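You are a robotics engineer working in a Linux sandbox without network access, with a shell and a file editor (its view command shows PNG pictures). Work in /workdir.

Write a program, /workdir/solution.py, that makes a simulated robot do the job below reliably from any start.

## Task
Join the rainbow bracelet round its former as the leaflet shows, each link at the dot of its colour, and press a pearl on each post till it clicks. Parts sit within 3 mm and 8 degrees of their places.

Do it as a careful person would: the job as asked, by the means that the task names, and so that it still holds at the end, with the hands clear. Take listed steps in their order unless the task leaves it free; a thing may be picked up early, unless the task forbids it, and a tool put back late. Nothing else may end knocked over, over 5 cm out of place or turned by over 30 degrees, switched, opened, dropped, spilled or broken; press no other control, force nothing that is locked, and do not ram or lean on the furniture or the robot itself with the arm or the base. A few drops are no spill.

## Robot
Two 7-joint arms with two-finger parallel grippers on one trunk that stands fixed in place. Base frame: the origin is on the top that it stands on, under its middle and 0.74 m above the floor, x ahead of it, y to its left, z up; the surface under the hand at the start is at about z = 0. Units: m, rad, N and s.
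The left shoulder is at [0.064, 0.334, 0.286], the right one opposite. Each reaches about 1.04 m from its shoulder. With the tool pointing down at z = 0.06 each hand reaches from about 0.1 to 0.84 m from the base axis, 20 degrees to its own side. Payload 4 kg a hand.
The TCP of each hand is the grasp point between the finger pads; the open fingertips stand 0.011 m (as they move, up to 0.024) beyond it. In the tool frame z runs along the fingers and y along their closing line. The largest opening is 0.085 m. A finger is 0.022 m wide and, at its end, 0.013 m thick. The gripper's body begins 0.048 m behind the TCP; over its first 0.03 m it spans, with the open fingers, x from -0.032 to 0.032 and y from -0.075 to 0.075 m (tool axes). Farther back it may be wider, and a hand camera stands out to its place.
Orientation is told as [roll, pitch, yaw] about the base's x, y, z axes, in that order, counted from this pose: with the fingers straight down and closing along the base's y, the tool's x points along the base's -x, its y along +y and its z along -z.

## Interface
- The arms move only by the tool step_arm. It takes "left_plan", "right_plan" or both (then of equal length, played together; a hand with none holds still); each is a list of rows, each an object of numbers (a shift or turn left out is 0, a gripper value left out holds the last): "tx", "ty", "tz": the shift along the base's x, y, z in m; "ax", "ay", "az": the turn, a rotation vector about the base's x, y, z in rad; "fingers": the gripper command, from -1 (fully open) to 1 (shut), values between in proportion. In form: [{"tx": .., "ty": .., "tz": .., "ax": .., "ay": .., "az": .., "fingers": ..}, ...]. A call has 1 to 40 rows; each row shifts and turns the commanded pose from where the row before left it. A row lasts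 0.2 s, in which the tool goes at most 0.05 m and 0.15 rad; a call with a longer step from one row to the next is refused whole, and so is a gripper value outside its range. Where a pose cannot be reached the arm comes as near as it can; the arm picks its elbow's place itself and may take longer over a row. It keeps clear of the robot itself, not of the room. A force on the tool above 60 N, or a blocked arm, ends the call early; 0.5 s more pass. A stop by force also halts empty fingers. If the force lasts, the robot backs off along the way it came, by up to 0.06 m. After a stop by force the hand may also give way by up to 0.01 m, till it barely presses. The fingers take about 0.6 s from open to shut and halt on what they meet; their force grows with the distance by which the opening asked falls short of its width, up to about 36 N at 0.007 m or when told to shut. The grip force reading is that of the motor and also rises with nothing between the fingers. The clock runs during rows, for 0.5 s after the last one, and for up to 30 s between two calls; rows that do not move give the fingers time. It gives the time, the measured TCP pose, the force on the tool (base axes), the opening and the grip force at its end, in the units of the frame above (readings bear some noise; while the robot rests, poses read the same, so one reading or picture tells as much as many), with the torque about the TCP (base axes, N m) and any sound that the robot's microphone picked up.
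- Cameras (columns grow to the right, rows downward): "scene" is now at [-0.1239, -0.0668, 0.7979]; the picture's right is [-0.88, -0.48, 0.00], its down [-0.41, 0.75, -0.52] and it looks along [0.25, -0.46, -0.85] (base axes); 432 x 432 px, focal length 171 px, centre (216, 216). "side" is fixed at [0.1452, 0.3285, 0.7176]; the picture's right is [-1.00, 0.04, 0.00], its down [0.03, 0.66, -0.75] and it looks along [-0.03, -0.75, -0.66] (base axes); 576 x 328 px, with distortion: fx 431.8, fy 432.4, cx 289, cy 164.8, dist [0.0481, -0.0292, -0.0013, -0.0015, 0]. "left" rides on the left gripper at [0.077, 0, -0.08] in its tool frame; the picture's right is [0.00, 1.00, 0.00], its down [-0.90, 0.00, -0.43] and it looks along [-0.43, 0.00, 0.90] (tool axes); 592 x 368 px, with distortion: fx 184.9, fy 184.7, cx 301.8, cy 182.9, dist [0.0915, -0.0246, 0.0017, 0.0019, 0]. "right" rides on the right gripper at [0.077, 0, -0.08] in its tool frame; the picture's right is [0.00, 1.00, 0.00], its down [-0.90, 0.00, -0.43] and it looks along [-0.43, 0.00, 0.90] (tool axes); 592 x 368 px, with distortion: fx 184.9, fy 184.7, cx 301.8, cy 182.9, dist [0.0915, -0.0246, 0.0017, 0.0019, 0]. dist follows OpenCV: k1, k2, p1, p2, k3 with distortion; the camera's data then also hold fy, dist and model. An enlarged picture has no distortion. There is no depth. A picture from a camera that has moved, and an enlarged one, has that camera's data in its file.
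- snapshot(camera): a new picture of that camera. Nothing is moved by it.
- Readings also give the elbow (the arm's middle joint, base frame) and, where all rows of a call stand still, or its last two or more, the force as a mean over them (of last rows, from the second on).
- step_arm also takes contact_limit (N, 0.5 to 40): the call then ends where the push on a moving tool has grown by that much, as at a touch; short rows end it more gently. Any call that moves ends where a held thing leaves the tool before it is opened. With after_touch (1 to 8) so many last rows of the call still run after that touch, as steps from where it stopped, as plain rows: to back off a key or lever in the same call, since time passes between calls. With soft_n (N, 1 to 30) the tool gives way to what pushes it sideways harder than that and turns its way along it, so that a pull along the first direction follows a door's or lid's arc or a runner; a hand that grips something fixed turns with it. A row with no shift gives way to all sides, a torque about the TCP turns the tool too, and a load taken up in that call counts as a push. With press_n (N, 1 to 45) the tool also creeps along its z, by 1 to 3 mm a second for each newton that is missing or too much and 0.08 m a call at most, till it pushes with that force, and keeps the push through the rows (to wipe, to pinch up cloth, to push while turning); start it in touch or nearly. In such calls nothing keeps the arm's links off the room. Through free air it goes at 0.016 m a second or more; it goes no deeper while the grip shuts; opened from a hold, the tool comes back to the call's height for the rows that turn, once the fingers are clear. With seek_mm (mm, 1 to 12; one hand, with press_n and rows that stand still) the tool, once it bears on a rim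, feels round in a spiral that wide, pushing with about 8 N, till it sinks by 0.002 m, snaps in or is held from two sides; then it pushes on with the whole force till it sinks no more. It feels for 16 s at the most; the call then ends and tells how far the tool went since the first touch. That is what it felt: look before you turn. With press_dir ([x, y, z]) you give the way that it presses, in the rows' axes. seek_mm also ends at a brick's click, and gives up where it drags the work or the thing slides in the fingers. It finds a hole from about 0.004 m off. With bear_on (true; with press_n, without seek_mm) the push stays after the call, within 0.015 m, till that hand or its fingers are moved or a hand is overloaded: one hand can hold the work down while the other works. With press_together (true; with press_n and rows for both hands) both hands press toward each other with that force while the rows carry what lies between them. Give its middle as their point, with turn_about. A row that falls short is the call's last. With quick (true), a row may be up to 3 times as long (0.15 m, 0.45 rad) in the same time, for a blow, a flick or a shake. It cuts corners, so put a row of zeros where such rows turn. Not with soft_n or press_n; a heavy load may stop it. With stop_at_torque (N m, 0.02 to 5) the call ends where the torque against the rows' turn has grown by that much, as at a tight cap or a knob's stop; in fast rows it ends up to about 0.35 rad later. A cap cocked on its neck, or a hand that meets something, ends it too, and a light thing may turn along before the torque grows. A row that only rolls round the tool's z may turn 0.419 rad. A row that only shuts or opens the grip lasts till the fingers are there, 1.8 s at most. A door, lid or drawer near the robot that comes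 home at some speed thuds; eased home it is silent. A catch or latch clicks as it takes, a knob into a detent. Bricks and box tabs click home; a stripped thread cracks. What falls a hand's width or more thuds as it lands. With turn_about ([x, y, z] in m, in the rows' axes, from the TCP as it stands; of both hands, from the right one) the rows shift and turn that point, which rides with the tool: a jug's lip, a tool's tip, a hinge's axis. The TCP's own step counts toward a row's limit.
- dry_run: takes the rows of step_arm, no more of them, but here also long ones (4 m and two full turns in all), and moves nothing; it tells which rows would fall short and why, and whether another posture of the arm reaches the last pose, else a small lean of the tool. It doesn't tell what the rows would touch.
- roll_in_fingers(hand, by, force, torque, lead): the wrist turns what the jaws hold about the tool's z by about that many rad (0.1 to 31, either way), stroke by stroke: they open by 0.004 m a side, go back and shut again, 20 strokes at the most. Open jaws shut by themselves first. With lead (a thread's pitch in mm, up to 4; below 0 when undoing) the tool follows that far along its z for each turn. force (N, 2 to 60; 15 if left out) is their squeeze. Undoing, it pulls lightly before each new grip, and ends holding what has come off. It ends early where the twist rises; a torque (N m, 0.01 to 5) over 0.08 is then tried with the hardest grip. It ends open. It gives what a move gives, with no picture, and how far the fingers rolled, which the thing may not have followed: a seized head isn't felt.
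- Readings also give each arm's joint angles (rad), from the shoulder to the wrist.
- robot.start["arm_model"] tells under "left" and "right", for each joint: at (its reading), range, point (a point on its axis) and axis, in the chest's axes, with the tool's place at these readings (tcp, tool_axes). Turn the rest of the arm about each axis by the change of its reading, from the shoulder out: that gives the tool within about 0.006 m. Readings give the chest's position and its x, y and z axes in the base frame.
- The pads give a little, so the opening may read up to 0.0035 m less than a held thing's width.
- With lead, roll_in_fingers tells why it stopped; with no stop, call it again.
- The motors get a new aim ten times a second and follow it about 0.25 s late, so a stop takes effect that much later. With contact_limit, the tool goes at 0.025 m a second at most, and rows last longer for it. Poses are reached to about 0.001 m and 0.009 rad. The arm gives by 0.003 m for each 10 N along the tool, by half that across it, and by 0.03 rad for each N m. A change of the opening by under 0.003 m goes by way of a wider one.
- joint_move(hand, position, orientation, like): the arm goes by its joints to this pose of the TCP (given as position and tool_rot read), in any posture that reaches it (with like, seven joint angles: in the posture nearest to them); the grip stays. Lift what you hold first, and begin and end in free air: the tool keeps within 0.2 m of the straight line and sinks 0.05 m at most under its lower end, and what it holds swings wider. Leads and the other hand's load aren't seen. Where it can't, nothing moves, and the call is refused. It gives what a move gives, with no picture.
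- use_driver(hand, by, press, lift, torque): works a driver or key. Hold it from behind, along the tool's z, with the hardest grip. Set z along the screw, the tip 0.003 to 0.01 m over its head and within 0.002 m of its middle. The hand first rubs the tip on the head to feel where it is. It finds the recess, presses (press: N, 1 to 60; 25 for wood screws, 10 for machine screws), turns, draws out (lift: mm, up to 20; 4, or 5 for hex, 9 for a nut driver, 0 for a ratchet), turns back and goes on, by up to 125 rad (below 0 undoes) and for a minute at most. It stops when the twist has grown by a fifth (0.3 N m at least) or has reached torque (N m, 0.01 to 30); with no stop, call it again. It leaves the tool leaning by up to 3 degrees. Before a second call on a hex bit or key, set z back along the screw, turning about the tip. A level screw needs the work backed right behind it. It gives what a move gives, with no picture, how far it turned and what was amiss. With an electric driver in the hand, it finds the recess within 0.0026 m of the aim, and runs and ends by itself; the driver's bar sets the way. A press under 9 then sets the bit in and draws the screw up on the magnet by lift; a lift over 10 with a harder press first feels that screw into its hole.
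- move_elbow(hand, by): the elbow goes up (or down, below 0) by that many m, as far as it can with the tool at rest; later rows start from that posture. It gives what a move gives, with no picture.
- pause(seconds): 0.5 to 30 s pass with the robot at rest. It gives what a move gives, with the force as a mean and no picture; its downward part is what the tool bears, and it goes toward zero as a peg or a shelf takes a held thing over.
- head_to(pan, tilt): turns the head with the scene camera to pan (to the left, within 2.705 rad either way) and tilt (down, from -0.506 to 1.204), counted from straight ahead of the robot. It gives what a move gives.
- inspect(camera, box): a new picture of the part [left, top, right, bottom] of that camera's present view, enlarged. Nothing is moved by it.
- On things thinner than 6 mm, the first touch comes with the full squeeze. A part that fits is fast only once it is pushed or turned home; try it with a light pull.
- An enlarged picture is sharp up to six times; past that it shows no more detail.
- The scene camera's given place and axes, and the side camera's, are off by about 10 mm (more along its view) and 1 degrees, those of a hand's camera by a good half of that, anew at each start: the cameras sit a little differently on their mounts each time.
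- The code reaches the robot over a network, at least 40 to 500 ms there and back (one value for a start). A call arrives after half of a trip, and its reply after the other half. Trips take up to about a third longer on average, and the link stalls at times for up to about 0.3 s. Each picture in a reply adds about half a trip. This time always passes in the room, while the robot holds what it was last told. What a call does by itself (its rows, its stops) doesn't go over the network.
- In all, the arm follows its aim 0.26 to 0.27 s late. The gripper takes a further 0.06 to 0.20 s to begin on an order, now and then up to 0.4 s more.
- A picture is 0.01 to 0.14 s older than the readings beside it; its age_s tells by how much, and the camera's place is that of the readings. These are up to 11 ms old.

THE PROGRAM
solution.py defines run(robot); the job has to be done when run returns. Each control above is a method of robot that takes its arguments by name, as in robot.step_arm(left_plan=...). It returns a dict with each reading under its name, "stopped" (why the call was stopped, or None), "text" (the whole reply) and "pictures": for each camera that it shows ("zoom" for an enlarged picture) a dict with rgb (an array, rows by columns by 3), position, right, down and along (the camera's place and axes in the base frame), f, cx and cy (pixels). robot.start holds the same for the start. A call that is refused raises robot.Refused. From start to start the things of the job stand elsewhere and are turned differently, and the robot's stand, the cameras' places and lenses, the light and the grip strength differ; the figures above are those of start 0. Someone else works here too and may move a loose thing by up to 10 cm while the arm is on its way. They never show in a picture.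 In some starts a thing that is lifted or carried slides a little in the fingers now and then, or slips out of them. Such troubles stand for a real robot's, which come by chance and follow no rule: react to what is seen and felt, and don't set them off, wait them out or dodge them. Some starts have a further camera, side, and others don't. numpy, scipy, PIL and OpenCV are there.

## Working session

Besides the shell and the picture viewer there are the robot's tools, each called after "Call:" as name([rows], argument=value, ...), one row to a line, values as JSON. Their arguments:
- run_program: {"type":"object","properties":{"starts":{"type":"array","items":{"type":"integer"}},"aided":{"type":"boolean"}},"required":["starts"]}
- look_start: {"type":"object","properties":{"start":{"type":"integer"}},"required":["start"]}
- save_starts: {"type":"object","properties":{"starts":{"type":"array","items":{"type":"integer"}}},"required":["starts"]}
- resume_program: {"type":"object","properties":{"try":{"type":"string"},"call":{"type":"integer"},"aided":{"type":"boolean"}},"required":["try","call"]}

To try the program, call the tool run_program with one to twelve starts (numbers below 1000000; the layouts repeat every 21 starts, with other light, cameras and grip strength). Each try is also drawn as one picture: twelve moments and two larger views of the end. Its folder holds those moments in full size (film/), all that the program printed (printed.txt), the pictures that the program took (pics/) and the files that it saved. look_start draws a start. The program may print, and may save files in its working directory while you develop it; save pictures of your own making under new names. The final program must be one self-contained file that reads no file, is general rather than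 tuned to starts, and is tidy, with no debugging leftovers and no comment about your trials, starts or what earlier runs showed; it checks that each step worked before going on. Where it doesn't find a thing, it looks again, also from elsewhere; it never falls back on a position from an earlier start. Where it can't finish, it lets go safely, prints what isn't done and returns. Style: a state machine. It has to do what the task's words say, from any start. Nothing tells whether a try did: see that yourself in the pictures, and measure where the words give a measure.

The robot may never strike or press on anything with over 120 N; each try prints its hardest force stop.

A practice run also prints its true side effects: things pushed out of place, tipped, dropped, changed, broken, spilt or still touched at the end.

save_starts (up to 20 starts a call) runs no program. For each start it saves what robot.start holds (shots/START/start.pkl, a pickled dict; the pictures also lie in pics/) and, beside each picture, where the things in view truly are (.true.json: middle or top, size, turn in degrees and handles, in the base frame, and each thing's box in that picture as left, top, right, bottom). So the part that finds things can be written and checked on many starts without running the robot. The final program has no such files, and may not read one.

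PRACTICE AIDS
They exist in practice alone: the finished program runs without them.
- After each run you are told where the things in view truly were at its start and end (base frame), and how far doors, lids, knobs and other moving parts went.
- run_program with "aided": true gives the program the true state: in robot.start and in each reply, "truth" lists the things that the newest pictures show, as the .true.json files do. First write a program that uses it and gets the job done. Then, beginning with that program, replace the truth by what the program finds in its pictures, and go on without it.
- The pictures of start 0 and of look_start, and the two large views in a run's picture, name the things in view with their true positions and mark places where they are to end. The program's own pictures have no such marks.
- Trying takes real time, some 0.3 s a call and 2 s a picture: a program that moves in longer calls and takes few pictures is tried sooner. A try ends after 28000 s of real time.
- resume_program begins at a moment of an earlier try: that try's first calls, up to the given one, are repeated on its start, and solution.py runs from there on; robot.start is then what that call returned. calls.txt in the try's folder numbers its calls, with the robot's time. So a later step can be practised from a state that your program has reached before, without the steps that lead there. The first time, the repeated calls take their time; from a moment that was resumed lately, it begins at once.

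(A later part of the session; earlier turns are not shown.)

```bash
cd /workdir && cat dev/src/20_vision.py
```

```text
# ---------------------------------------------------------------- pictures

class View:
    """A picture with its camera. The mount (shift, rotation vector) corrects the camera's told pose."""

    def __init__(self, picture, mount=np.zeros(6)):
        self.rgb = np.ascontiguousarray(picture["rgb"])
        self.height, self.width = self.rgb.shape[:2]
        left, _, right = np.linalg.svd(np.array([picture["right"], picture["down"], picture["along"]]).T)
        self.told = pose(picture["position"], left @ right)
        self.focal = np.array([picture["f"], picture.get("fy") or picture["f"]])
        self.centre = np.array([picture["cx"], picture["cy"]]) - 0.5
        self.distortion = np.zeros(5) if picture.get("dist") is None else np.array(picture["dist"], float)
        self._hsv = self._gradients = None
        self.tool = None
        self.screens = []  # Tests of which points the hand and its load hide.
        self.remount(mount)

    def remount(self, mount):
        self.camera = self.told @ pose(mount[:3], rotation(mount[3:]))
        self.eye = self.camera[:3, 3]

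    def project(self, points):
        """Pixels of points; those behind the camera land far outside the picture."""
        local = (np.asarray(points) - self.eye) @ self.camera[:3, :3]
        ahead = local[..., 2] > 0.3 * norm(local)
        depth = np.where(ahead, local[..., 2], 1.0)
        x, y = local[..., 0] / depth, local[..., 1] / depth
        if self.distortion.any():
            k1, k2, p1, p2, k3 = self.distortion
            r2 = x * x + y * y
            ahead = ahead & (r2 < 4.0)
            gain = 1 + r2 * (k1 + r2 * (k2 + r2 * k3))
            x, y = x * gain + 2 * p1 * x * y + p2 * (r2 + 2 * x * x), y * gain + p1 * (r2 + 2 * y * y) + 2 * p2 * x * y
        return np.where(ahead[..., None], np.stack([x, y], -1) * self.focal + self.centre, -1e4)

    def rays(self, pixels):
        flat = (np.asarray(pixels, float).reshape(-1, 1, 2) - self.centre) / self.focal
        flat = cv2.undistortPoints(flat, np.eye(3), self.distortion).reshape(np.shape(pixels))
        return unit(np.concatenate([flat, np.ones_like(flat[..., :1])], -1)) @ self.camera[:3, :3].T

    def on_plane(self, pixels, z):
        rays = self.rays(pixels)
        return self.eye + rays * ((z - self.eye[2]) / np.minimum(rays[..., 2], -0.02))[..., None]

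    def pixels_per_metre(self, point):
        return self.focal[0] / max((point - self.eye) @ self.camera[:3, 2], 0.02)

    def box_round(self, point, span):
        """The part of the picture round a point that shows about span metres from top to bottom."""
        size = np.array([self.width, self.height])
        half = size / 2 * np.clip(span * self.pixels_per_metre(point) / self.height, 1 / 6, 1)
        centre = np.clip(self.project(point), half, size - half)
        return np.round(np.r_[centre - half, centre + half]).astype(int).tolist()

    def contains(self, pixels, border=2):
        return ((pixels >= border) & (pixels < np.array([self.width, self.height]) - 1 - border)).all(-1)

    @staticmethod
    def sample(image, pixels):
        pixels = np.asarray(pixels, np.float32)
        if pixels.ndim == 2:
            return View.sample(image, pixels[None])[0]
        return cv2.remap(image, pixels[..., 0], pixels[..., 1], cv2.INTER_LINEAR)

    @property
    def hsv(self):
        if self._hsv is None:
            self._hsv = cv2.cvtColor(cv2.GaussianBlur(self.rgb.astype(np.float32) / 255, (0, 0), 0.6), cv2.COLOR_RGB2HSV)
        return self._hsv

    def mask(self, colour, pale=False):
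        """The pixels of a colour; with pale also those that glare has thinned, unless they could be wood."""
        first, last, saturation = HUES[colour]
        hue, sat, value = cv2.split(self.hsv)
        if pale:
            saturation = np.where((hue > 21) & (hue < 44), saturation, 0.7 * saturation)
        return (((hue - first) % 360 <= (last - first) % 360) & (sat > saturation) & (sat * value > 0.06)).astype(np.uint8)

    def edges(self, pixels, normals, reach):
        """Along each normal: the offsets tried, and the strength (0 to 1) of a like-directed edge at each."""
        if self._gradients is None:
            image = cv2.GaussianBlur(np.log(self.rgb.astype(np.float32) + 40), (0, 0), 1.0)
            self._gradients = [cv2.Sobel(image, cv2.CV_32F, dx, 1 - dx, scale=1 / 8) for dx in (1, 0)]
        step = 0.5
        offsets = np.arange(-np.ceil(reach / step) - 1, np.ceil(reach / step) + 2) * step
        places = pixels[:, None] + normals[:, None] * offsets[:, None]
        gx, gy = (cv2.remap(g, *places.astype(np.float32).transpose(2, 0, 1), cv2.INTER_CUBIC) for g in self._gradients)
        nx, ny = normals.T[:, :, None, None]
        across, along = norm(gx * nx + gy * ny), norm(gy * nx - gx * ny)
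        before, here, after = across[:, :-2], across[:, 1:-1], across[:, 2:]
        peak = (here > before) & (here >= after)
        fine = np.where(peak, 0.5 * (before - after) / np.minimum(before - 2 * here + after, -1e-9), 0)
        aligned = (here ** 2 / (here ** 2 + along[:, 1:-1] ** 2 + 1e-12)) ** 3
        return offsets[1:-1] + step * fine, peak * aligned * here ** 2 / (here ** 2 + 0.045 ** 2), places[:, 1:-1]


def match_edges(view, points, tangents, spread, allowed=None):
    """For model edge points: their pixels, normals, the offset to the nearest edge seen, and its weight."""
    pixels = view.project(points)
    direction = view.project(points + 0.1 * MM * tangents) - pixels
    normals = unit(direction[:, ::-1] * [1, -1])
    offsets, strength, places = view.edges(pixels, normals, 2.5 * spread)
    if allowed is not None:
        strength = strength * allowed(places)
    likelihood = strength * np.exp(-0.5 * (offsets / spread) ** 2)
    total = likelihood.sum(1)
    sharp = likelihood ** 2
    usable = view.contains(pixels) & (norm(direction) > 0.02 * MM * view.pixels_per_metre(points.mean(0)))
    return pixels, normals, (sharp * offsets).sum(1) / (sharp.sum(1) + 1e-12), usable * total / (total + 0.25), usable


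Fit = namedtuple("Fit", "pose score")
# How far from the model's edges (mm) the picture's edges are sought, round by round.
WIDE_SEARCH, NARROW_SEARCH = (1.5, 1.0, 0.7, 0.5, 0.35, 0.25, 0.18, 0.18), (0.5, 0.35, 0.25, 0.18, 0.18)


def fit_shape(views, kind, start, freedom, spreads=WIDE_SEARCH, others=(), axes=np.eye(3)):
    """Fit a part's edges to the pictures.

    freedom: how far the part may be from start, as three shifts (mm) and three turns (degrees) along
    the axes. others: parts that may stand before it. The score is the share of the part's edges that
    are seen where the fitted pose puts them.
    """
    shape, current = shape_of(kind), start.copy()
    stiffness = np.diag(1 / (np.array(freedom) * np.repeat([MM, DEG], 3))) @ np.kron(np.eye(2), axes.T)
    nearby = [None if kind == "pearl" else cv2.dilate(view.mask(kind, pale=True), np.ones((7, 7), np.uint8)).astype(np.float32)
              for view in views]
    score = 0.0
    for spread in spreads:
        outlines = []
        for view in views:
            points, tangents, coloured = shape.contour(apply(inverse(current), view.eye))
            keep = np.ones(len(points), bool)
            for hides in view.screens + [other.hides for other in others]:
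                keep &= ~hides(apply(current, points), view.eye)
            outlines.append((points[keep], tangents[keep], coloured[keep]))
        for _ in range(2):
            middle = apply(current, shape.middle)
            drift = np.r_[middle - apply(start, shape.middle), difference(start, current)[1]]
            rows, wanted, found, sought = [stiffness], [-stiffness @ drift], 0.0, 0
            for view, near, (points, tangents, coloured) in zip(views, nearby, outlines):
                if len(points) < 6:
                    continue
                points = apply(current, points)
                width = max(spread * MM * view.pixels_per_metre(middle), 0.9)
                allowed = None if near is None else (
                    lambda places: np.where(coloured[:, None], 0.15 + 0.85 * View.sample(near, places), 1.0))
                pixels, normals, offsets, weights, usable = match_edges(view, points, tangents @ current[:3, :3].T, width, allowed)
                slope = np.stack([((view.project(points + 0.1 * MM * axis) - pixels) * normals).sum(1)
                                  for axis in np.eye(3)], 1) / (0.1 * MM)
                scale = np.sqrt(weights) / (1.5 * width)
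                rows.append(np.hstack([slope, np.cross(points - middle, slope)]) * scale[:, None])
                wanted.append(offsets * scale)
                found, sought = found + weights.sum() / 0.8, sought + usable.sum()
            step = np.linalg.lstsq(np.vstack(rows), np.concatenate(wanted), rcond=None)[0]
            current = shift(*(middle + step[:3])) @ turn(*step[3:]) @ shift(*-middle) @ current
            score = found / max(sought, 20)
    return Fit(current, score)


def silhouette(view, pieces, part_pose):
    image = np.zeros((view.height, view.width), np.uint8)
    pixels = np.round(view.project(apply(part_pose, np.concatenate(pieces))) * 4).astype(np.int32)
    for corners in np.split(pixels, np.cumsum([len(piece) for piece in pieces])[:-1]):
        cv2.fillConvexPoly(image, cv2.convexHull(corners), 1, shift=2)
    return image


def blobs(mask, least=3):
    """Connected patches of a mask: centre, area and the patch's own mask."""
    count, labels, stats, centres = cv2.connectedComponentsWithStats(mask)
    return [(centres[k], stats[k, cv2.CC_STAT_AREA], labels == k) for k in range(1, count)
            if stats[k, cv2.CC_STAT_AREA] >= least]


def plane_area(view, pixel, z):
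    """The area of the level plane z that one pixel covers."""
    a, b, c = view.on_plane(pixel + np.array([[0, 0], [1, 0], [0, 1]]), z)
    return norm(np.cross(b - a, c - a))


# ---------------------------------------------------------------- the former

def find_former(view, z=DISC_HEIGHT):
    """The former's pose from its coloured dots, with the pixels of those seen; None if it isn't seen."""
    spots = []
    for index, colour in enumerate(RING_COLOURS):
        for centre, area, _ in blobs(view.mask(colour), 6):
            if 0.4 < area * plane_area(view, centre, z) / (np.pi * DOT_RADIUS ** 2) < 1.7:
                spots.append((index, centre, view.on_plane(centre, z)))
    wood, best, best_count = view.mask("wood").astype(np.float32), None, 2
    model = dot_places(np.eye(4))
    for (i, _, a), (j, _, b) in itertools.combinations(spots, 2):
        if i == j or abs(norm(b - a) / norm(model[j] - model[i]) - 1) > 0.15:
            continue
        guess = turn(z=bearing(b - a) - bearing(model[j] - model[i]))
        guess[:3, 3] = (a + b) / 2 - apply(guess, (model[i] + model[j]) / 2)
        places = dot_places(guess)
        seen = {k: centre for k, centre, place in spots if norm(place - places[k]) < 7 * MM}
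        face = apply(guess, polar(DOT_RING, (30 + 60 * np.arange(6)) * DEG + 12 * DEG))
        if len(seen) > best_count and View.sample(wood, view.project(np.vstack([face, guess[:3, 3]]))).mean() > 0.4:
            best, best_count = (guess, seen), len(seen)
    return best


def calibrate(sightings, former):
    """The camera's mount and the former's pose from (view, dots seen) pairs, and the misfit in pixels."""
    def unpack(x):
        for view, _ in sightings:
            view.remount(x[:6])
        return pose(x[6:9], rotation([0, 0, x[9]]))

    def prior(x):
        return 0.3 * np.r_[x[:3] / (6 * MM), x[3:6] / (0.7 * DEG), (x[8] - DISC_HEIGHT) / (3 * MM)]

    def centre_misfit(x):
        places = dot_places(unpack(x))
        return np.concatenate([view.project(places[k]) - pixel for view, dots in sightings for k, pixel in dots.items()] + [prior(x)])

    def rim_misfit(x, targets):
        points = apply(unpack(x), rims)
        return np.concatenate([((view.project(points) - pixels) * normals).sum(1) * weights
                               for (view, _), (pixels, normals, weights) in zip(sightings, targets)] + [prior(x)])

    angles = np.arange(24) * 15 * DEG
    rims = (dot_places(np.eye(4))[:, None] + polar(DOT_RADIUS, angles)).reshape(-1, 3)
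    tangents = np.tile(polar(1.0, angles + 90 * DEG), (6, 1))
    x = np.r_[np.zeros(6), former[:3, 3], bearing(former[:3, 0])]
    x = least_squares(centre_misfit, x, loss="soft_l1", f_scale=0.5, x_scale=0.01).x
    for spread in (2.0, 1.2):
        former, targets = unpack(x), []
        for view, dots in sightings:
            pixels, normals, offsets, weights, _ = match_edges(view, apply(former, rims), tangents @ former[:3, :3].T, spread)
            targets.append((pixels + normals * offsets[:, None], normals, (weights > 0.4) & np.repeat([k in dots for k in range(6)], 24)))
        solution = least_squares(rim_misfit, x, args=(targets,), loss="cauchy", f_scale=0.4, x_scale=0.01)
        x = solution.x
    return x[:6], unpack(x), np.median(np.abs(solution.fun[solution.fun != 0]))
```

```bash
cd /workdir && cat dev/src/22_finding.py dev/src/25_arm.py
```

```text
# ---------------------------------------------------------------- finding things on the table

def spot_former(view):
    """Where a round patch of wood as large as the former lies, as seen from afar; None if there is none."""
    wood = cv2.morphologyEx(view.mask("wood"), cv2.MORPH_OPEN, np.ones((3, 3), np.uint8))
    patches = [(area * plane_area(view, centre, DISC_HEIGHT) / (np.pi * DISC_RADIUS ** 2), view.on_plane(centre, DISC_HEIGHT))
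               for centre, area, _ in blobs(wood, 20)]
    patches = [(abs(share - 0.8), place) for share, place in patches if 0.2 < share < 1.5 and norm(place) < 1.0]
    return min(patches, key=lambda patch: patch[0])[1] if patches else None


def table_mask(view, centre):
    """The pixels that have the tint of the table round the former's centre."""
    logs = np.log(cv2.GaussianBlur(view.rgb.astype(np.float32), (0, 0), 0.8) + 8)
    tint = logs[..., [0, 2]] - logs[..., [1]]
    pixels = view.project(centre * [1, 1, 0] + polar(np.linspace(0.08, 0.2, 6)[:, None], np.arange(60) * 6 * DEG)).reshape(-1, 2)
    samples = View.sample(np.dstack([tint, logs[..., 1]]), pixels[view.contains(pixels)] if view.contains(pixels).any() else pixels)
    usual = samples[(norm(samples[:, None] - samples) < 0.08).sum(1).argmax()]
    return ((norm(tint - usual[:2]) < 0.09) & (logs[..., 1] > usual[2] - 0.6)).astype(np.float32)


def find_leaflet(views, centre):
    """The leaflet's pose: its sheet faces the former's centre and covers print, and the table shows along its edges."""
    def on_sheet(across, up):
        across, up = np.broadcast_arrays(across, up)
        return np.stack([np.maximum(up, 0) * np.tan(LEAFLET_LEAN) + np.minimum(up, 0), across, np.maximum(up, 0)], -1).reshape(-1, 3)

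    def outline(inset):
        half, steps = LEAFLET_WIDTH / 2 - inset, np.linspace(0.03, 0.97, 12)
        return np.vstack([on_sheet((2 * steps - 1) * half, up) for up in (inset, LEAFLET_HEIGHT - inset)]
                         + [on_sheet(across, steps * LEAFLET_HEIGHT) for across in (-half, half)])

    def score(guesses, blur):
        places = np.tile(np.eye(4), (len(guesses), 1, 1))
        places[:, :3, :3], places[:, :2, 3] = rotation(np.outer(guesses[:, 2], UP)), guesses[:, :2]
        inner, outer, total = carried(places, np.vstack([sheet, outline(blur)])), carried(places, outline(-blur)), 0
        for view, (within, beside) in zip(views, evidence):
            facing = ((view.eye - places[:, :3, 3]) * (places[:, :3, :3] @ normal)).sum(1) > 0.05
            total += facing * (View.sample(within, view.project(inner)).sum(1) + View.sample(beside, view.project(outer)).sum(1))
        return total

    sheet = on_sheet(np.linspace(-0.42, 0.42, 8)[:, None] * LEAFLET_WIDTH, np.linspace(0.12, 0.8, 5) * LEAFLET_HEIGHT)
    normal, evidence = np.array([-np.cos(LEAFLET_LEAN), 0, np.sin(LEAFLET_LEAN)]), []
    for view in views:
        table, bright = table_mask(view, centre), view.hsv[..., 2] > 0.3
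        ink = cv2.blur(np.max([view.mask(colour) for colour in ("red", "green", "yellow", "purple")], 0).astype(np.float32), (15, 15))
        evidence.append((((0.15 * bright + 4 * np.minimum(ink, 0.3)) * (1 - table) - table).astype(np.float32), table))
    steps, chance = np.arange(-0.5, 0.51, 0.035), np.random.default_rng(0)
    guesses = np.array([(centre[0] + x, centre[1] + y, bearing((x, y)) + askew * DEG)
                        for x, y, askew in itertools.product(steps, steps, range(-60, 61, 12))])
    for blur in np.geomspace(25, 5, 7) * MM:
        best = guesses[np.argsort(-score(guesses, blur))[:40]]
        guesses = np.vstack([best, np.repeat(best, 40, 0) + chance.normal(size=(1600, 3)) * [0.6, 0.6, 3] * blur])
    return pose((*best[0, :2], 0), rotation(best[0, 2] * UP))


def spot_links(view, colour):
    """Where patches of a link's colour lie, those nearest to a link's size first."""
    mask = cv2.morphologyEx(view.mask(colour, pale=True), cv2.MORPH_CLOSE, np.ones((3, 3), np.uint8))
    patches = [(area * plane_area(view, centre, LINK_HEIGHT / 2) / (650 * MM ** 2), centre) for centre, area, _ in blobs(mask, 5)]
    patches = sorted((patch for patch in patches if 0.06 < patch[0] < 4), key=lambda patch: abs(np.log(patch[0])))
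    return [view.on_plane(centre, LINK_HEIGHT / 2) for _, centre in patches]


def spot_pearls(view):
    """Where white spots of a pearl's size lie, those that stand out most first."""
    white, spots = np.log(view.rgb.min(2).astype(np.float32) + 25), []
    for size in np.geomspace(1.2, 12, 9):
        core = cv2.GaussianBlur(white, (0, 0), 0.6 * size)
        ring = cv2.circle(np.zeros((2 * int(2.8 * size) + 3,) * 2, np.uint8), (int(2.8 * size) + 1,) * 2, int(2.8 * size), 1)
        contrast = core - cv2.dilate(cv2.GaussianBlur(white, (0, 0), 0.4 * size), ring)
        peaks = np.argwhere((contrast > 0.08) & (contrast == cv2.dilate(contrast, np.ones((5, 5), np.uint8))))
        for row, column in peaks:
            place = view.on_plane(np.array([column, row]), FELT_HEIGHT + PEARL.middle[2])
            if 0.7 < PEARL_RADIUS * view.pixels_per_metre(place) / (1.55 * size) < 1.4 and view.hsv[row, column, 1] < 0.25:
                spots.append((contrast[row, column], place))
    places = []
    for _, place in sorted(spots, key=lambda spot: -spot[0]):
        if all(norm(place - other) > 9 * MM for other in places):
            places.append(place)
    return places


def link_guesses(view, colour, point, floor):
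    """Poses of a link near a point whose outlines match its patch best: two upright ones, then some fallen ones."""
    shape, value, own = shape_of(colour), view.hsv[..., 2], view.mask(colour, pale=True)
    near = cv2.circle(np.zeros_like(own), np.round(view.project(point)).astype(int).tolist(),
                      int(45 * MM * view.pixels_per_metre(point)), 1, -1)
    glare = (value > 1.12 * np.median(value)) & (view.mask("wood") == 0)
    patches = blobs(cv2.morphologyEx((own | glare) & near, cv2.MORPH_CLOSE, np.ones((5, 5), np.uint8)), 30)
    if not patches:
        return []
    centre, area, patch = max(patches, key=lambda blob: own[blob[2]].sum())
    guesses = []
    for roll, count in ((0, 2), (90, 1), (-90, 1), (180, 1)):
        matches = []
        for yaw in np.arange(24) * 15 * DEG:
            place = resting(shape, turn(z=yaw) @ turn(y=roll * DEG), floor)
            middle = apply(place, shape.middle)
            place = shift(*view.on_plane(centre, middle[2]) - middle) @ place
            outline = cv2.moments(silhouette(view, shape.coloured_pieces, place))
            if outline["m00"]:
                seen_at = np.array([outline["m10"], outline["m01"]]) / outline["m00"]
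                place = shift(*view.on_plane(centre, middle[2]) - view.on_plane(seen_at, middle[2])) @ place
                common = cv2.countNonZero(silhouette(view, shape.coloured_pieces, place) & patch)
                matches.append((common / (area + outline["m00"] - common), place))
        guesses += [place for _, place in sorted(matches, key=lambda match: -match[0])[:count]]
    return guesses


# ---------------------------------------------------------------- the arm's kinematics

PARKED = (-2.2, 0.5, 0, 1.5, 0, 1.1)  # Swung back and outward; the last joint may stand as it likes.


class Arm:
    """Forward and inverse kinematics of one arm, for many postures at once."""

    def __init__(self, model, chest):
        self.known = np.array(model["at"])
        self.low, self.high = np.array(model["range"]).T
        self.points, self.axes = apply(chest, model["point"]), unit(np.array(model["axis"])) @ chest[:3, :3].T
        self.tool = chest @ pose(model["tcp"], rotation(Rotation.from_matrix(np.array(model["tool_axes"]).T).as_rotvec()))
        self.foot = self.points[0] * [1, 1, 0] + [4.2 * MM, np.copysign(3 * MM, self.points[0, 1]), 0]
        self.shoulder = self.points[0] * [1, 1, 0] + self.points[1] * UP
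        self.crossings = np.cross(np.eye(3), self.axes[:, None])
        self.fan = np.array([[azimuth, 0.5, 0, 1.5, 0, 1.1, 0] for azimuth in np.linspace(-3, 3, 25)])
        self.fan_tips = self.forward(self.fan)[0][:, :3, 3]
        self.parked_elbow = self.forward(np.array([[*PARKED, 0]]))[1][0, 3]

    def forward(self, joints):
        """The tool's poses, and a point and the axis of each joint."""
        count = len(joints)
        axes, offset = np.broadcast_to(np.eye(3), (count, 3, 3)), np.zeros((count, 3))
        points, hinges = np.zeros((count, 7, 3)), np.zeros((count, 7, 3))
        for k, cross in enumerate(self.crossings):
            angle = (joints[:, k] - self.known[k])[:, None, None]
            points[:, k], hinges[:, k] = axes @ self.points[k] + offset, axes @ self.axes[k]
            axes = axes @ (np.eye(3) + np.sin(angle) * cross + (1 - np.cos(angle)) * (cross @ cross))
            offset = points[:, k] - axes @ self.points[k]
        tools = np.tile(np.eye(4), (count, 1, 1))
        tools[:, :3, :3], tools[:, :3, 3] = axes, offset
        return tools @ self.tool, points, hinges

    def slack(self, joints):
        """How far each joint is from its stops; the elbow's stop when stretched is counted as farther."""
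        return np.minimum(joints - self.low + [0, 0, 0, 0.1, 0, 0, 0], self.high - joints)

    def follow(self, tools, joints, rounds=25, free=0):
        """Postures near the given ones that reach the poses, elbow high and off the stops; and which do."""
        joints = np.array(joints, float)
        for step in range(rounds):
            reached, points, hinges = self.forward(joints)
            spin = Rotation.from_matrix(tools[:, :3, :3] @ reached[:, :3, :3].transpose(0, 2, 1)).as_rotvec()
            error = np.hstack([tools[:, :3, 3] - reached[:, :3, 3], 0.3 * spin])
            slope = np.concatenate([np.cross(hinges, reached[:, None, :3, 3] - points), 0.3 * hinges], 2)
            crowded = np.maximum(0.45 - self.slack(joints), 0) * np.sign(self.low + self.high - 2 * joints)
            wish = (0.8 * crowded * (step >= free) - 0.12 * joints * [0, 0, 1, 0, 0, 0, 0]) * (step < rounds - 4)
            wanted = error - np.einsum("nij,ni->nj", slope, wish)
            gram = slope.transpose(0, 2, 1) @ slope + 1e-4 * np.eye(6)
            change = wish + (slope @ np.linalg.solve(gram, wanted[..., None]))[..., 0]
            joints += change * np.minimum(1, 0.6 / (np.abs(change).max(1, keepdims=True) + 1e-9))
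            if step < free:
                joints[:, 6] = wrap(joints[:, 6])
                joints[:, :6] = np.clip(joints[:, :6], self.low[:6] + 0.05, self.high[:6] - 0.05)
            else:
                joints = np.clip(joints, self.low + 0.05, self.high - 0.05)
        return joints, norm(error) < 0.5 * MM

    def solve(self, tools):
        """The most natural posture for each pose, and its cost: high behind the robot, infinite out of reach."""
        wrists = tools[:, :3, 3] - 0.31 * tools[:, :3, 2]
        seeds = self.fan[norm(wrists[:, None, :2] - self.fan_tips[:, :2]).argmin(1)]
        seeds = np.concatenate([seeds + [0, 0, 0, 0, roll, 0, 0] for roll in (0, 1.4, -1.4)])
        joints, reached = self.follow(np.tile(tools, (3, 1, 1)), seeds, rounds=45, free=15)
        cost = (3 * np.maximum(0.45 - self.slack(joints), 0).sum(1) + 0.4 * np.abs(joints[:, 2]) + 0.1 * np.abs(joints[:, 4])
                + np.maximum(0.4 - np.abs(joints[:, 5]), 0))
        cost = np.where(reached & (np.abs(joints[:, 2]) < 1.5), cost, np.inf).reshape(3, -1)
        cost += 25 * np.maximum(self.foot[0] - 0.05 - wrists[:, 0], 0)
        return joints.reshape(3, -1, 7)[cost.argmin(0), np.arange(len(tools))], cost.min(0)
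```

```bash
cd /workdir && cat dev/src/30_hand.py dev/src/40_scene.py
```

```text
# ---------------------------------------------------------------- the hand

FULL_OPENING = 85.3 * MM
PAD_HALF_WIDTH, FINGER_THICKNESS = 11 * MM, 13 * MM
KEEP_OFF = 8 * MM
NO_LOAD = np.zeros((0, 3))
TOOL_DOWN = np.diag([-1.0, 1.0, -1.0])
CAMERA_AXES = np.array([[0, 1, 0], [-0.9025, 0, -0.4307], [-0.4307, 0, 0.9025]]).T


class Hindered(Exception):
    """A step could not be made as it was planned."""


def tip_reach(opening):
    """How far the fingertips stand beyond the TCP; their linkage swings them forward as they shut."""
    return 11 * MM + np.sqrt((57.5 * MM) ** 2 - (37 * MM - (FULL_OPENING - opening) / 2) ** 2) - 44 * MM


def tool_axes(yaw, lean=0.0):
    """The tool pointing down, then leant about its closing line; above 0 it leans to its camera's side."""
    return rotation([0, 0, yaw]) @ TOOL_DOWN @ rotation([0, -lean, 0])


def mirrored(half):
    balls = np.vstack([half, np.array(half) * [1, -1, 1, 1]])
    balls = np.unique(balls + 0.0, axis=0)
    return balls[:, :3], balls[:, 3]


@functools.lru_cache(maxsize=64)
def hand_surface(opening):
    """The front of the hand in the tool frame, as centres and radii; the fingers are points on their surface."""
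    reach = tip_reach(opening)
    fingers = [(x * PAD_HALF_WIDTH / 3, opening / 2 + y * FINGER_THICKNESS / 3, reach - back * MM, 0)
               for x in range(-3, 4) for y in range(4) for back in (0, 4, 8, 13, 19, 27, 36)
               if back == 0 or abs(x) == 3 or y in (0, 3)]
    return mirrored(fingers + [(0, opening / 2 + 0.017, reach - 0.046, 0.015), (0, opening / 4 + 0.032, -0.06, 0.024),
                               (0, 0, -0.088, 0.043), (0, 0, -0.115, 0.043), (0.08, 0, -0.09, 0.022), (0.055, 0.028, -0.145, 0.025)])


@functools.lru_cache(maxsize=64)
def hand_balls(opening):
    """The hand and wrist as the robot keeps them off its own body, which is KEEP_OFF larger than they are."""
    y, z = opening / 2 / MM, tip_reach(opening) / MM
    half = [(x, y + 6.3, z - 6, 17.2) for x in (-5.8, 5.8)] + [(x, y + 22, -52, 16) for x in (-10, 10)]
    half += [(0, y + 12, z - 24, 20), (0, y + 31, z - 42, 16.5), (0, 0, -87, 62), (77, 0, -102, 34), (51, 28, -144, 34)]
    half += [(0, 0, back, radius) for back, radius in zip(np.linspace(-126, -310, 7), (67, 62, 58, 58, 58, 58, 66))]
    return mirrored(np.array(half) * MM)


def hand_cover(tool, opening):
    """A test of which points the fingers and their linkage hide from an eye."""
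    reach = tip_reach(opening)
    boxes = np.array([[[-PAD_HALF_WIDTH, opening / 2 + 0.3 * MM, reach - 0.06], [PAD_HALF_WIDTH, opening / 2 + FINGER_THICKNESS, reach]],
                      [[-0.02, opening / 2, -0.09], [0.02, opening / 2 + 0.035, reach - 0.038]],
                      [[-0.035, 0, -0.14], [0.035, 0.06, -0.048]]])

    def hidden(points, eye):
        points, eye = apply(inverse(tool), points), apply(inverse(tool), eye)
        covered = np.zeros(len(points), bool)
        for (low, high), mirror in itertools.product(boxes, ([1, 1, 1], [1, -1, 1])):
            ray = (eye - points) * mirror + 1e-12
            a, b = (low - points * mirror) / ray, (high - points * mirror) / ray
            covered |= np.maximum(np.minimum(a, b).max(1), 0) < np.minimum(np.maximum(a, b).min(1), 1)
        return covered

    return hidden


class Hand:
    """One arm with its gripper and camera. Both hands share the dict of the latest readings."""

    def __init__(self, robot, side, readings):
        self.robot, self.side, self.readings = robot, side, readings
        self.arm = Arm(robot.start["arm_model"][side], pose(readings["chest position"], np.array(readings["chest axes"]).T))
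        self.lens = robot.start["pictures"][side]
        self.mount, self.calibrated = np.zeros(6), False
        self.bias = np.zeros(3)
        self.camera_places = [apply(inverse(self.pose), self.lens["position"])]
        self.aim = self.pose
        self.grip_width = None
        self.heard, self.settled = "", False

    def _read(self, name):
        return np.array(self.readings[f"{self.side}_{name}"], float)

    @property
    def pose(self):
        axes = Rotation.from_euler("xyz", self._read("tool_rot")).as_matrix() @ TOOL_DOWN
        return pose(self._read("position") + self.bias, axes)

    @property
    def joints(self):
        return self._read("joint angles")

    @property
    def opening(self):
        return float(self._read("opening"))

    @property
    def camera_on_tool(self):
        return pose(np.mean(self.camera_places, 0), CAMERA_AXES)

    def _note(self, reply):
        self.readings.update(reply)
        self.settled = False
        self.heard += " ".join(line for line in reply["text"].splitlines() if line.startswith("heard"))
        return reply["stopped"]

    def _arrive(self, goal, stopped):
        """Keep track of the commanded pose, from which rows start, and make sure of the grip."""
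        miss, spin = difference(goal, self.pose)
        arrived = not stopped and norm(miss) < 4 * MM and norm(spin) < 0.04
        self.aim = pose(goal[:3, 3] + 0.4 * miss, rotation(0.4 * spin) @ goal[:3, :3]) if arrived else self.pose
        if self.grip_width is not None and abs(self.opening - self.grip_width) > 3 * MM:
            raise Hindered("the part has slipped from its grip")
        return arrived

    def _play(self, goals, length, **options):
        steps = [self.aim]
        for goal in goals:
            steps += interpolate(steps[-1], goal, length, 0.1)
        rows = [dict(zip(("tx", "ty", "tz", "ax", "ay", "az"), np.concatenate(difference(a, b)).tolist()))
                for a, b in zip(steps, steps[1:])] + [{}]
        stopped = None
        while rows and not stopped:
            stopped = self._note(self.robot.step_arm(**{f"{self.side}_plan": rows[:40]}, **options))
            rows = rows[40:]
        return self._arrive(goals[-1], stopped), stopped

    def move(self, goals, length=15 * MM):
        """Go straight from pose to pose."""
        arrived, stopped = self._play(goals, length)
        if not arrived and not stopped:
            arrived, stopped = self._play(goals[-1:], length)
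        if not arrived:
            raise Hindered(stopped or "the arm fell short")

    def rise(self, height):
        self.move([shift(z=height) @ self.aim])

    def feel(self, goals, force, length=4 * MM):
        """Go through poses till something pushes back that hard; tell whether the last was reached."""
        return self._play(goals, length, contact_limit=force)[0]

    def swing(self, postures):
        """Go through postures, by the joints."""
        for goal, joints in zip(self.arm.forward(np.array(postures))[0], postures):
            angles = Rotation.from_matrix(goal[:3, :3] @ TOOL_DOWN).as_euler("xyz")
            try:
                stopped = self._note(self.robot.joint_move(hand=self.side, position=(goal[:3, 3] - self.bias).tolist(),
                                                           orientation=angles.tolist(), like=joints.tolist()))
            except self.robot.Refused:
                self.move([goal], 30 * MM)
                continue
            if not self._arrive(goal, stopped):
                raise Hindered(stopped or "the arm fell short")

    def rest(self, seconds=0.5):
        self._note(self.robot.pause(seconds=seconds))
        self.settled = True

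    def open(self, opening):
        self.grip_width = None
        command = float(np.clip(1 - 2 * opening / FULL_OPENING, -1, 1))
        self._note(self.robot.step_arm(**{f"{self.side}_plan": [{"fingers": command}, {}, {}]}))

    def grip(self):
        self.open(0.0)
        self.grip_width, self.heard = self.opening, ""

    def look(self, point=None, span=0.0):
        """A picture; with a point, enlarged so that about span metres round it fit in its height."""
        if not self.settled:
            self.rest()
        if point is None:
            reply = self.robot.snapshot(camera=self.side)
        else:
            camera = self.pose @ self.camera_on_tool
            plain = View(dict(self.lens, **dict(zip(("right", "down", "along", "position"), camera[:3].T))), self.mount)
            reply = self.robot.inspect(camera=self.side, box=plain.box_round(point, span))
        self.readings.update(reply)
        view = View(reply["pictures"][self.side if point is None else "zoom"], self.mount)
        if not self.calibrated:
            self.camera_places.append(apply(inverse(self.pose), view.told[:3, 3] + self.bias))
        view.tool = view.told @ inverse(self.camera_on_tool)
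        view.screens.append(hand_cover(view.tool, self.opening))
        # The pictures tell where things are, so the hand's pose is counted from its camera's.
        offset = view.tool[:3, 3] - self.pose[:3, 3]
        self.bias, self.aim = self.bias + offset, shift(*offset) @ self.aim
        return view


# ---------------------------------------------------------------- what stands on the table

class Part:
    """A link or a pearl. Its pose is None while its place isn't known."""

    def __init__(self, kind, place=None):
        self.kind, self.shape, self.pose = kind, shape_of(kind), place
        self.seated = self.clicked = False

    @property
    def middle(self):
        return apply(self.pose, self.shape.middle)

    def hides(self, points, eye):
        """Which points lie behind this part, as seen from the eye."""
        rays, covered = unit(eye - points), np.zeros(len(points), bool)
        along = ((self.middle - points) * rays).sum(1)
        near = norm(points + rays * along[:, None] - self.middle) < self.shape.radius
        steps = np.maximum(along[near, None] + np.linspace(-1, 1, 25) * self.shape.radius, 0.6 * MM)
        sight = apply(inverse(self.pose), points[near, None] + rays[near, None] * steps[..., None])
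        covered[near] = self.shape.distance(sight).min(1) < -0.1 * MM
        return covered


class Scene:
    """All that is known to be in the way, as signed distances."""

    def __init__(self, hands):
        self.hands, self.former, self.leaflet = hands, None, None
        self.links = {colour: Part(colour) for colour in RING_COLOURS}
        self.pearls = [Part("pearl") for _ in RING_COLOURS]
        self.parts = [*self.links.values(), *self.pearls]
        self.bare_table = np.zeros((0, 3))

    @property
    def known_parts(self):
        return [part for part in self.parts if part.pose is not None]

    @property
    def centre(self):
        return self.former[:3, 3]

    @property
    def table(self):
        """The table's height, as the working hand's camera tells it."""
        return self.former[2, 3] - DISC_HEIGHT

    def forget_loose_parts(self):
        for part in self.parts:
            if not part.seated:
                part.pose = None

    def post_near(self, point):
        """The tip of the seated post that is nearest to a point."""
        tips = np.vstack([apply(link.pose, POST_LINK.joints + POST_HEIGHT * UP)
                          for link in self.links.values() if link.seated and link.shape is POST_LINK])
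        return tips[norm((tips - point)[:, :2]).argmin()]

    def on_posts(self, kind, seat):
        """The seat of a part that goes over posts, moved to where these posts stand."""
        if kind in POST_COLOURS:
            return seat
        holes = apply(seat, np.zeros((1, 3)) if kind == "pearl" else HOLE_LINK.joints)
        tips = np.array([self.post_near(hole) for hole in holes])
        yaw = 0.0 if kind == "pearl" else bearing(tips[1] - tips[0]) - bearing(holes[1] - holes[0])
        return pose((*tips.mean(0)[:2], seat[2, 3]), rotation(yaw * UP) @ seat[:3, :3])

    def free_spots(self, part):
        """A few places on the bare table, well apart, where a part can be put down and picked up again."""
        spots = self.bare_table[self.tall_distance(self.bare_table + 0.03 * UP) > 0.05]
        for other in self.known_parts:
            if other is not part:
                spots = spots[norm(spots - other.middle) > 0.07]
        roomy = np.minimum(self.tall_distance(spots + 0.15 * UP), 0.12)
        chosen = []
        for spot in spots[np.argsort(0.2 * norm(spots - self.centre) + 0.2 * norm(spots - part.middle) - roomy)]:
            if all(norm(spot - other) > 0.06 for other in chosen):
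                chosen.append(spot)
        return chosen[:7]

    def robot_distance(self, points, mover=None):
        """To the mast, to both arms' feet and shoulders, and to the arm that is parked while the mover works."""
        gaps = [cylinder_distance(points, np.zeros(2), 0.057, 0, 0.045),
                box_distance(points, np.array([0, 0, 0.068]), np.array([0.083, 0.035, 0.038])),
                capsule_distance(points, np.array([0.035, 0, 0.09]), np.array([-0.16, 0, 0.72]), 0.025),
                norm(points - [-0.16, 0, 0.78]) - 0.12]
        for hand in self.hands:
            gaps += [capsule_distance(points, hand.arm.foot + 0.05 * UP, hand.arm.shoulder * UP + hand.arm.foot, 0.046),
                     cylinder_distance(points, hand.arm.shoulder, 0.044, 0, 0.05), norm(points - hand.arm.shoulder) - 0.06,
                     box_distance(points, hand.arm.foot + [-0.04, 0, 0.06], np.array([0.03, 0.04, 0.06]))]
            if hand is not mover:
                gaps.append(capsule_distance(points, hand.arm.shoulder, hand.arm.parked_elbow, 0.056))
        return np.min(gaps, axis=0)

    def leaflet_distance(self, points):
        """To the leaflet on its stand; as long as it hasn't been found, it may be anywhere."""
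        if self.leaflet is None:
            return points[..., 2] - LEAFLET_HEIGHT
        local, sizes = apply(inverse(self.leaflet), points), np.array([LEAFLET_DEPTH, LEAFLET_WIDTH, LEAFLET_HEIGHT])
        before_face = local[..., 2] * np.sin(LEAFLET_LEAN) - local[..., 0] * np.cos(LEAFLET_LEAN)
        return np.maximum(before_face, box_distance(local, sizes * [0.5, 0, 0.5], sizes / 2))

    def tall_distance(self, points, mover=None):
        return np.minimum(self.robot_distance(points, mover), self.leaflet_distance(points) - 8 * MM)

    def low_distance(self, points, without=None):
        """To the table, the former and the parts."""
        gaps = np.minimum(points[..., 2], cylinder_distance(points, self.centre, DISC_RADIUS, 0, self.former[2, 3]))
        gaps = np.minimum(gaps, cylinder_distance(points, self.centre, BOSS_RADIUS, 0, self.former[2, 3] + BOSS_HEIGHT))
        for part in self.known_parts:
            near = norm(points - part.middle) < part.shape.radius + 0.03
            if part is not without and near.any():
                gaps[near] = np.minimum(gaps[near], part.shape.distance(apply(inverse(part.pose), points[near])))
        return gaps

    def headroom(self, points):
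        """To the layer in which loose parts may stand, and to the bracelet."""
        gaps = points[..., 2] - POST_HEIGHT - FELT_HEIGHT
        if self.former is None:
            return gaps
        return np.minimum(gaps, cylinder_distance(points, self.centre, DISC_RADIUS, 0, BRACELET_TOP))

    def arm_gaps(self, hand, joints):
        """How far the upper arm and the forearm are from everything, in each posture."""
        _, points, _ = hand.arm.forward(joints)
        shoulder, elbow, wrist = points[:, [1]], points[:, [3]], points[:, [5]]
        balls = np.hstack([shoulder + (elbow - shoulder) * np.linspace(0.45, 1, 6)[:, None],
                           elbow + (wrist - elbow) * np.linspace(0.15, 1, 6)[:, None]])
        return np.minimum(self.tall_distance(balls, hand), self.headroom(balls)).min(1) - 0.06

    def low_gaps(self, tools, opening, without):
        """How far the hand is from the low things, in each pose."""
        centres, radii = hand_surface(round(opening, 4))
        return (self.low_distance(carried(tools, centres), without) - radii).min(1)

    def tall_gaps(self, hand, tools, opening):
        """How far the hand is from the tall things, in each pose."""
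        centres, radii = hand_balls(round(opening, 4))
        return (self.tall_distance(carried(tools, centres), hand) - radii).min(1)

    def travel_gaps(self, hand, joints, load=NO_LOAD):
        """How far the arm, its hand and the load's points (tool frame) are from everything, in each posture."""
        centres, radii = hand_balls(round(hand.opening, 3))
        points = carried(hand.arm.forward(joints)[0], np.vstack([centres, load]))
        radii = np.r_[radii, np.zeros(len(load))]
        gaps = np.minimum(self.tall_distance(points, hand) - radii, self.headroom(points) - np.maximum(radii - KEEP_OFF, 0))
        return np.minimum(gaps.min(1), self.arm_gaps(hand, joints))

    def in_sight(self, eyes, points, mover=None):
        """Whether neither the robot nor the leaflet stands between eyes and points."""
        eyes, points = np.broadcast_arrays(eyes, points)
        lines = points[..., None, :] + (eyes - points)[..., None, :] * np.linspace(0.02, 0.8, 30)[:, None]
        gaps = self.robot_distance(lines, mover)
        if self.leaflet is not None:
            gaps = np.minimum(gaps, self.leaflet_distance(lines))
        return gaps.min(-1) > 0
```

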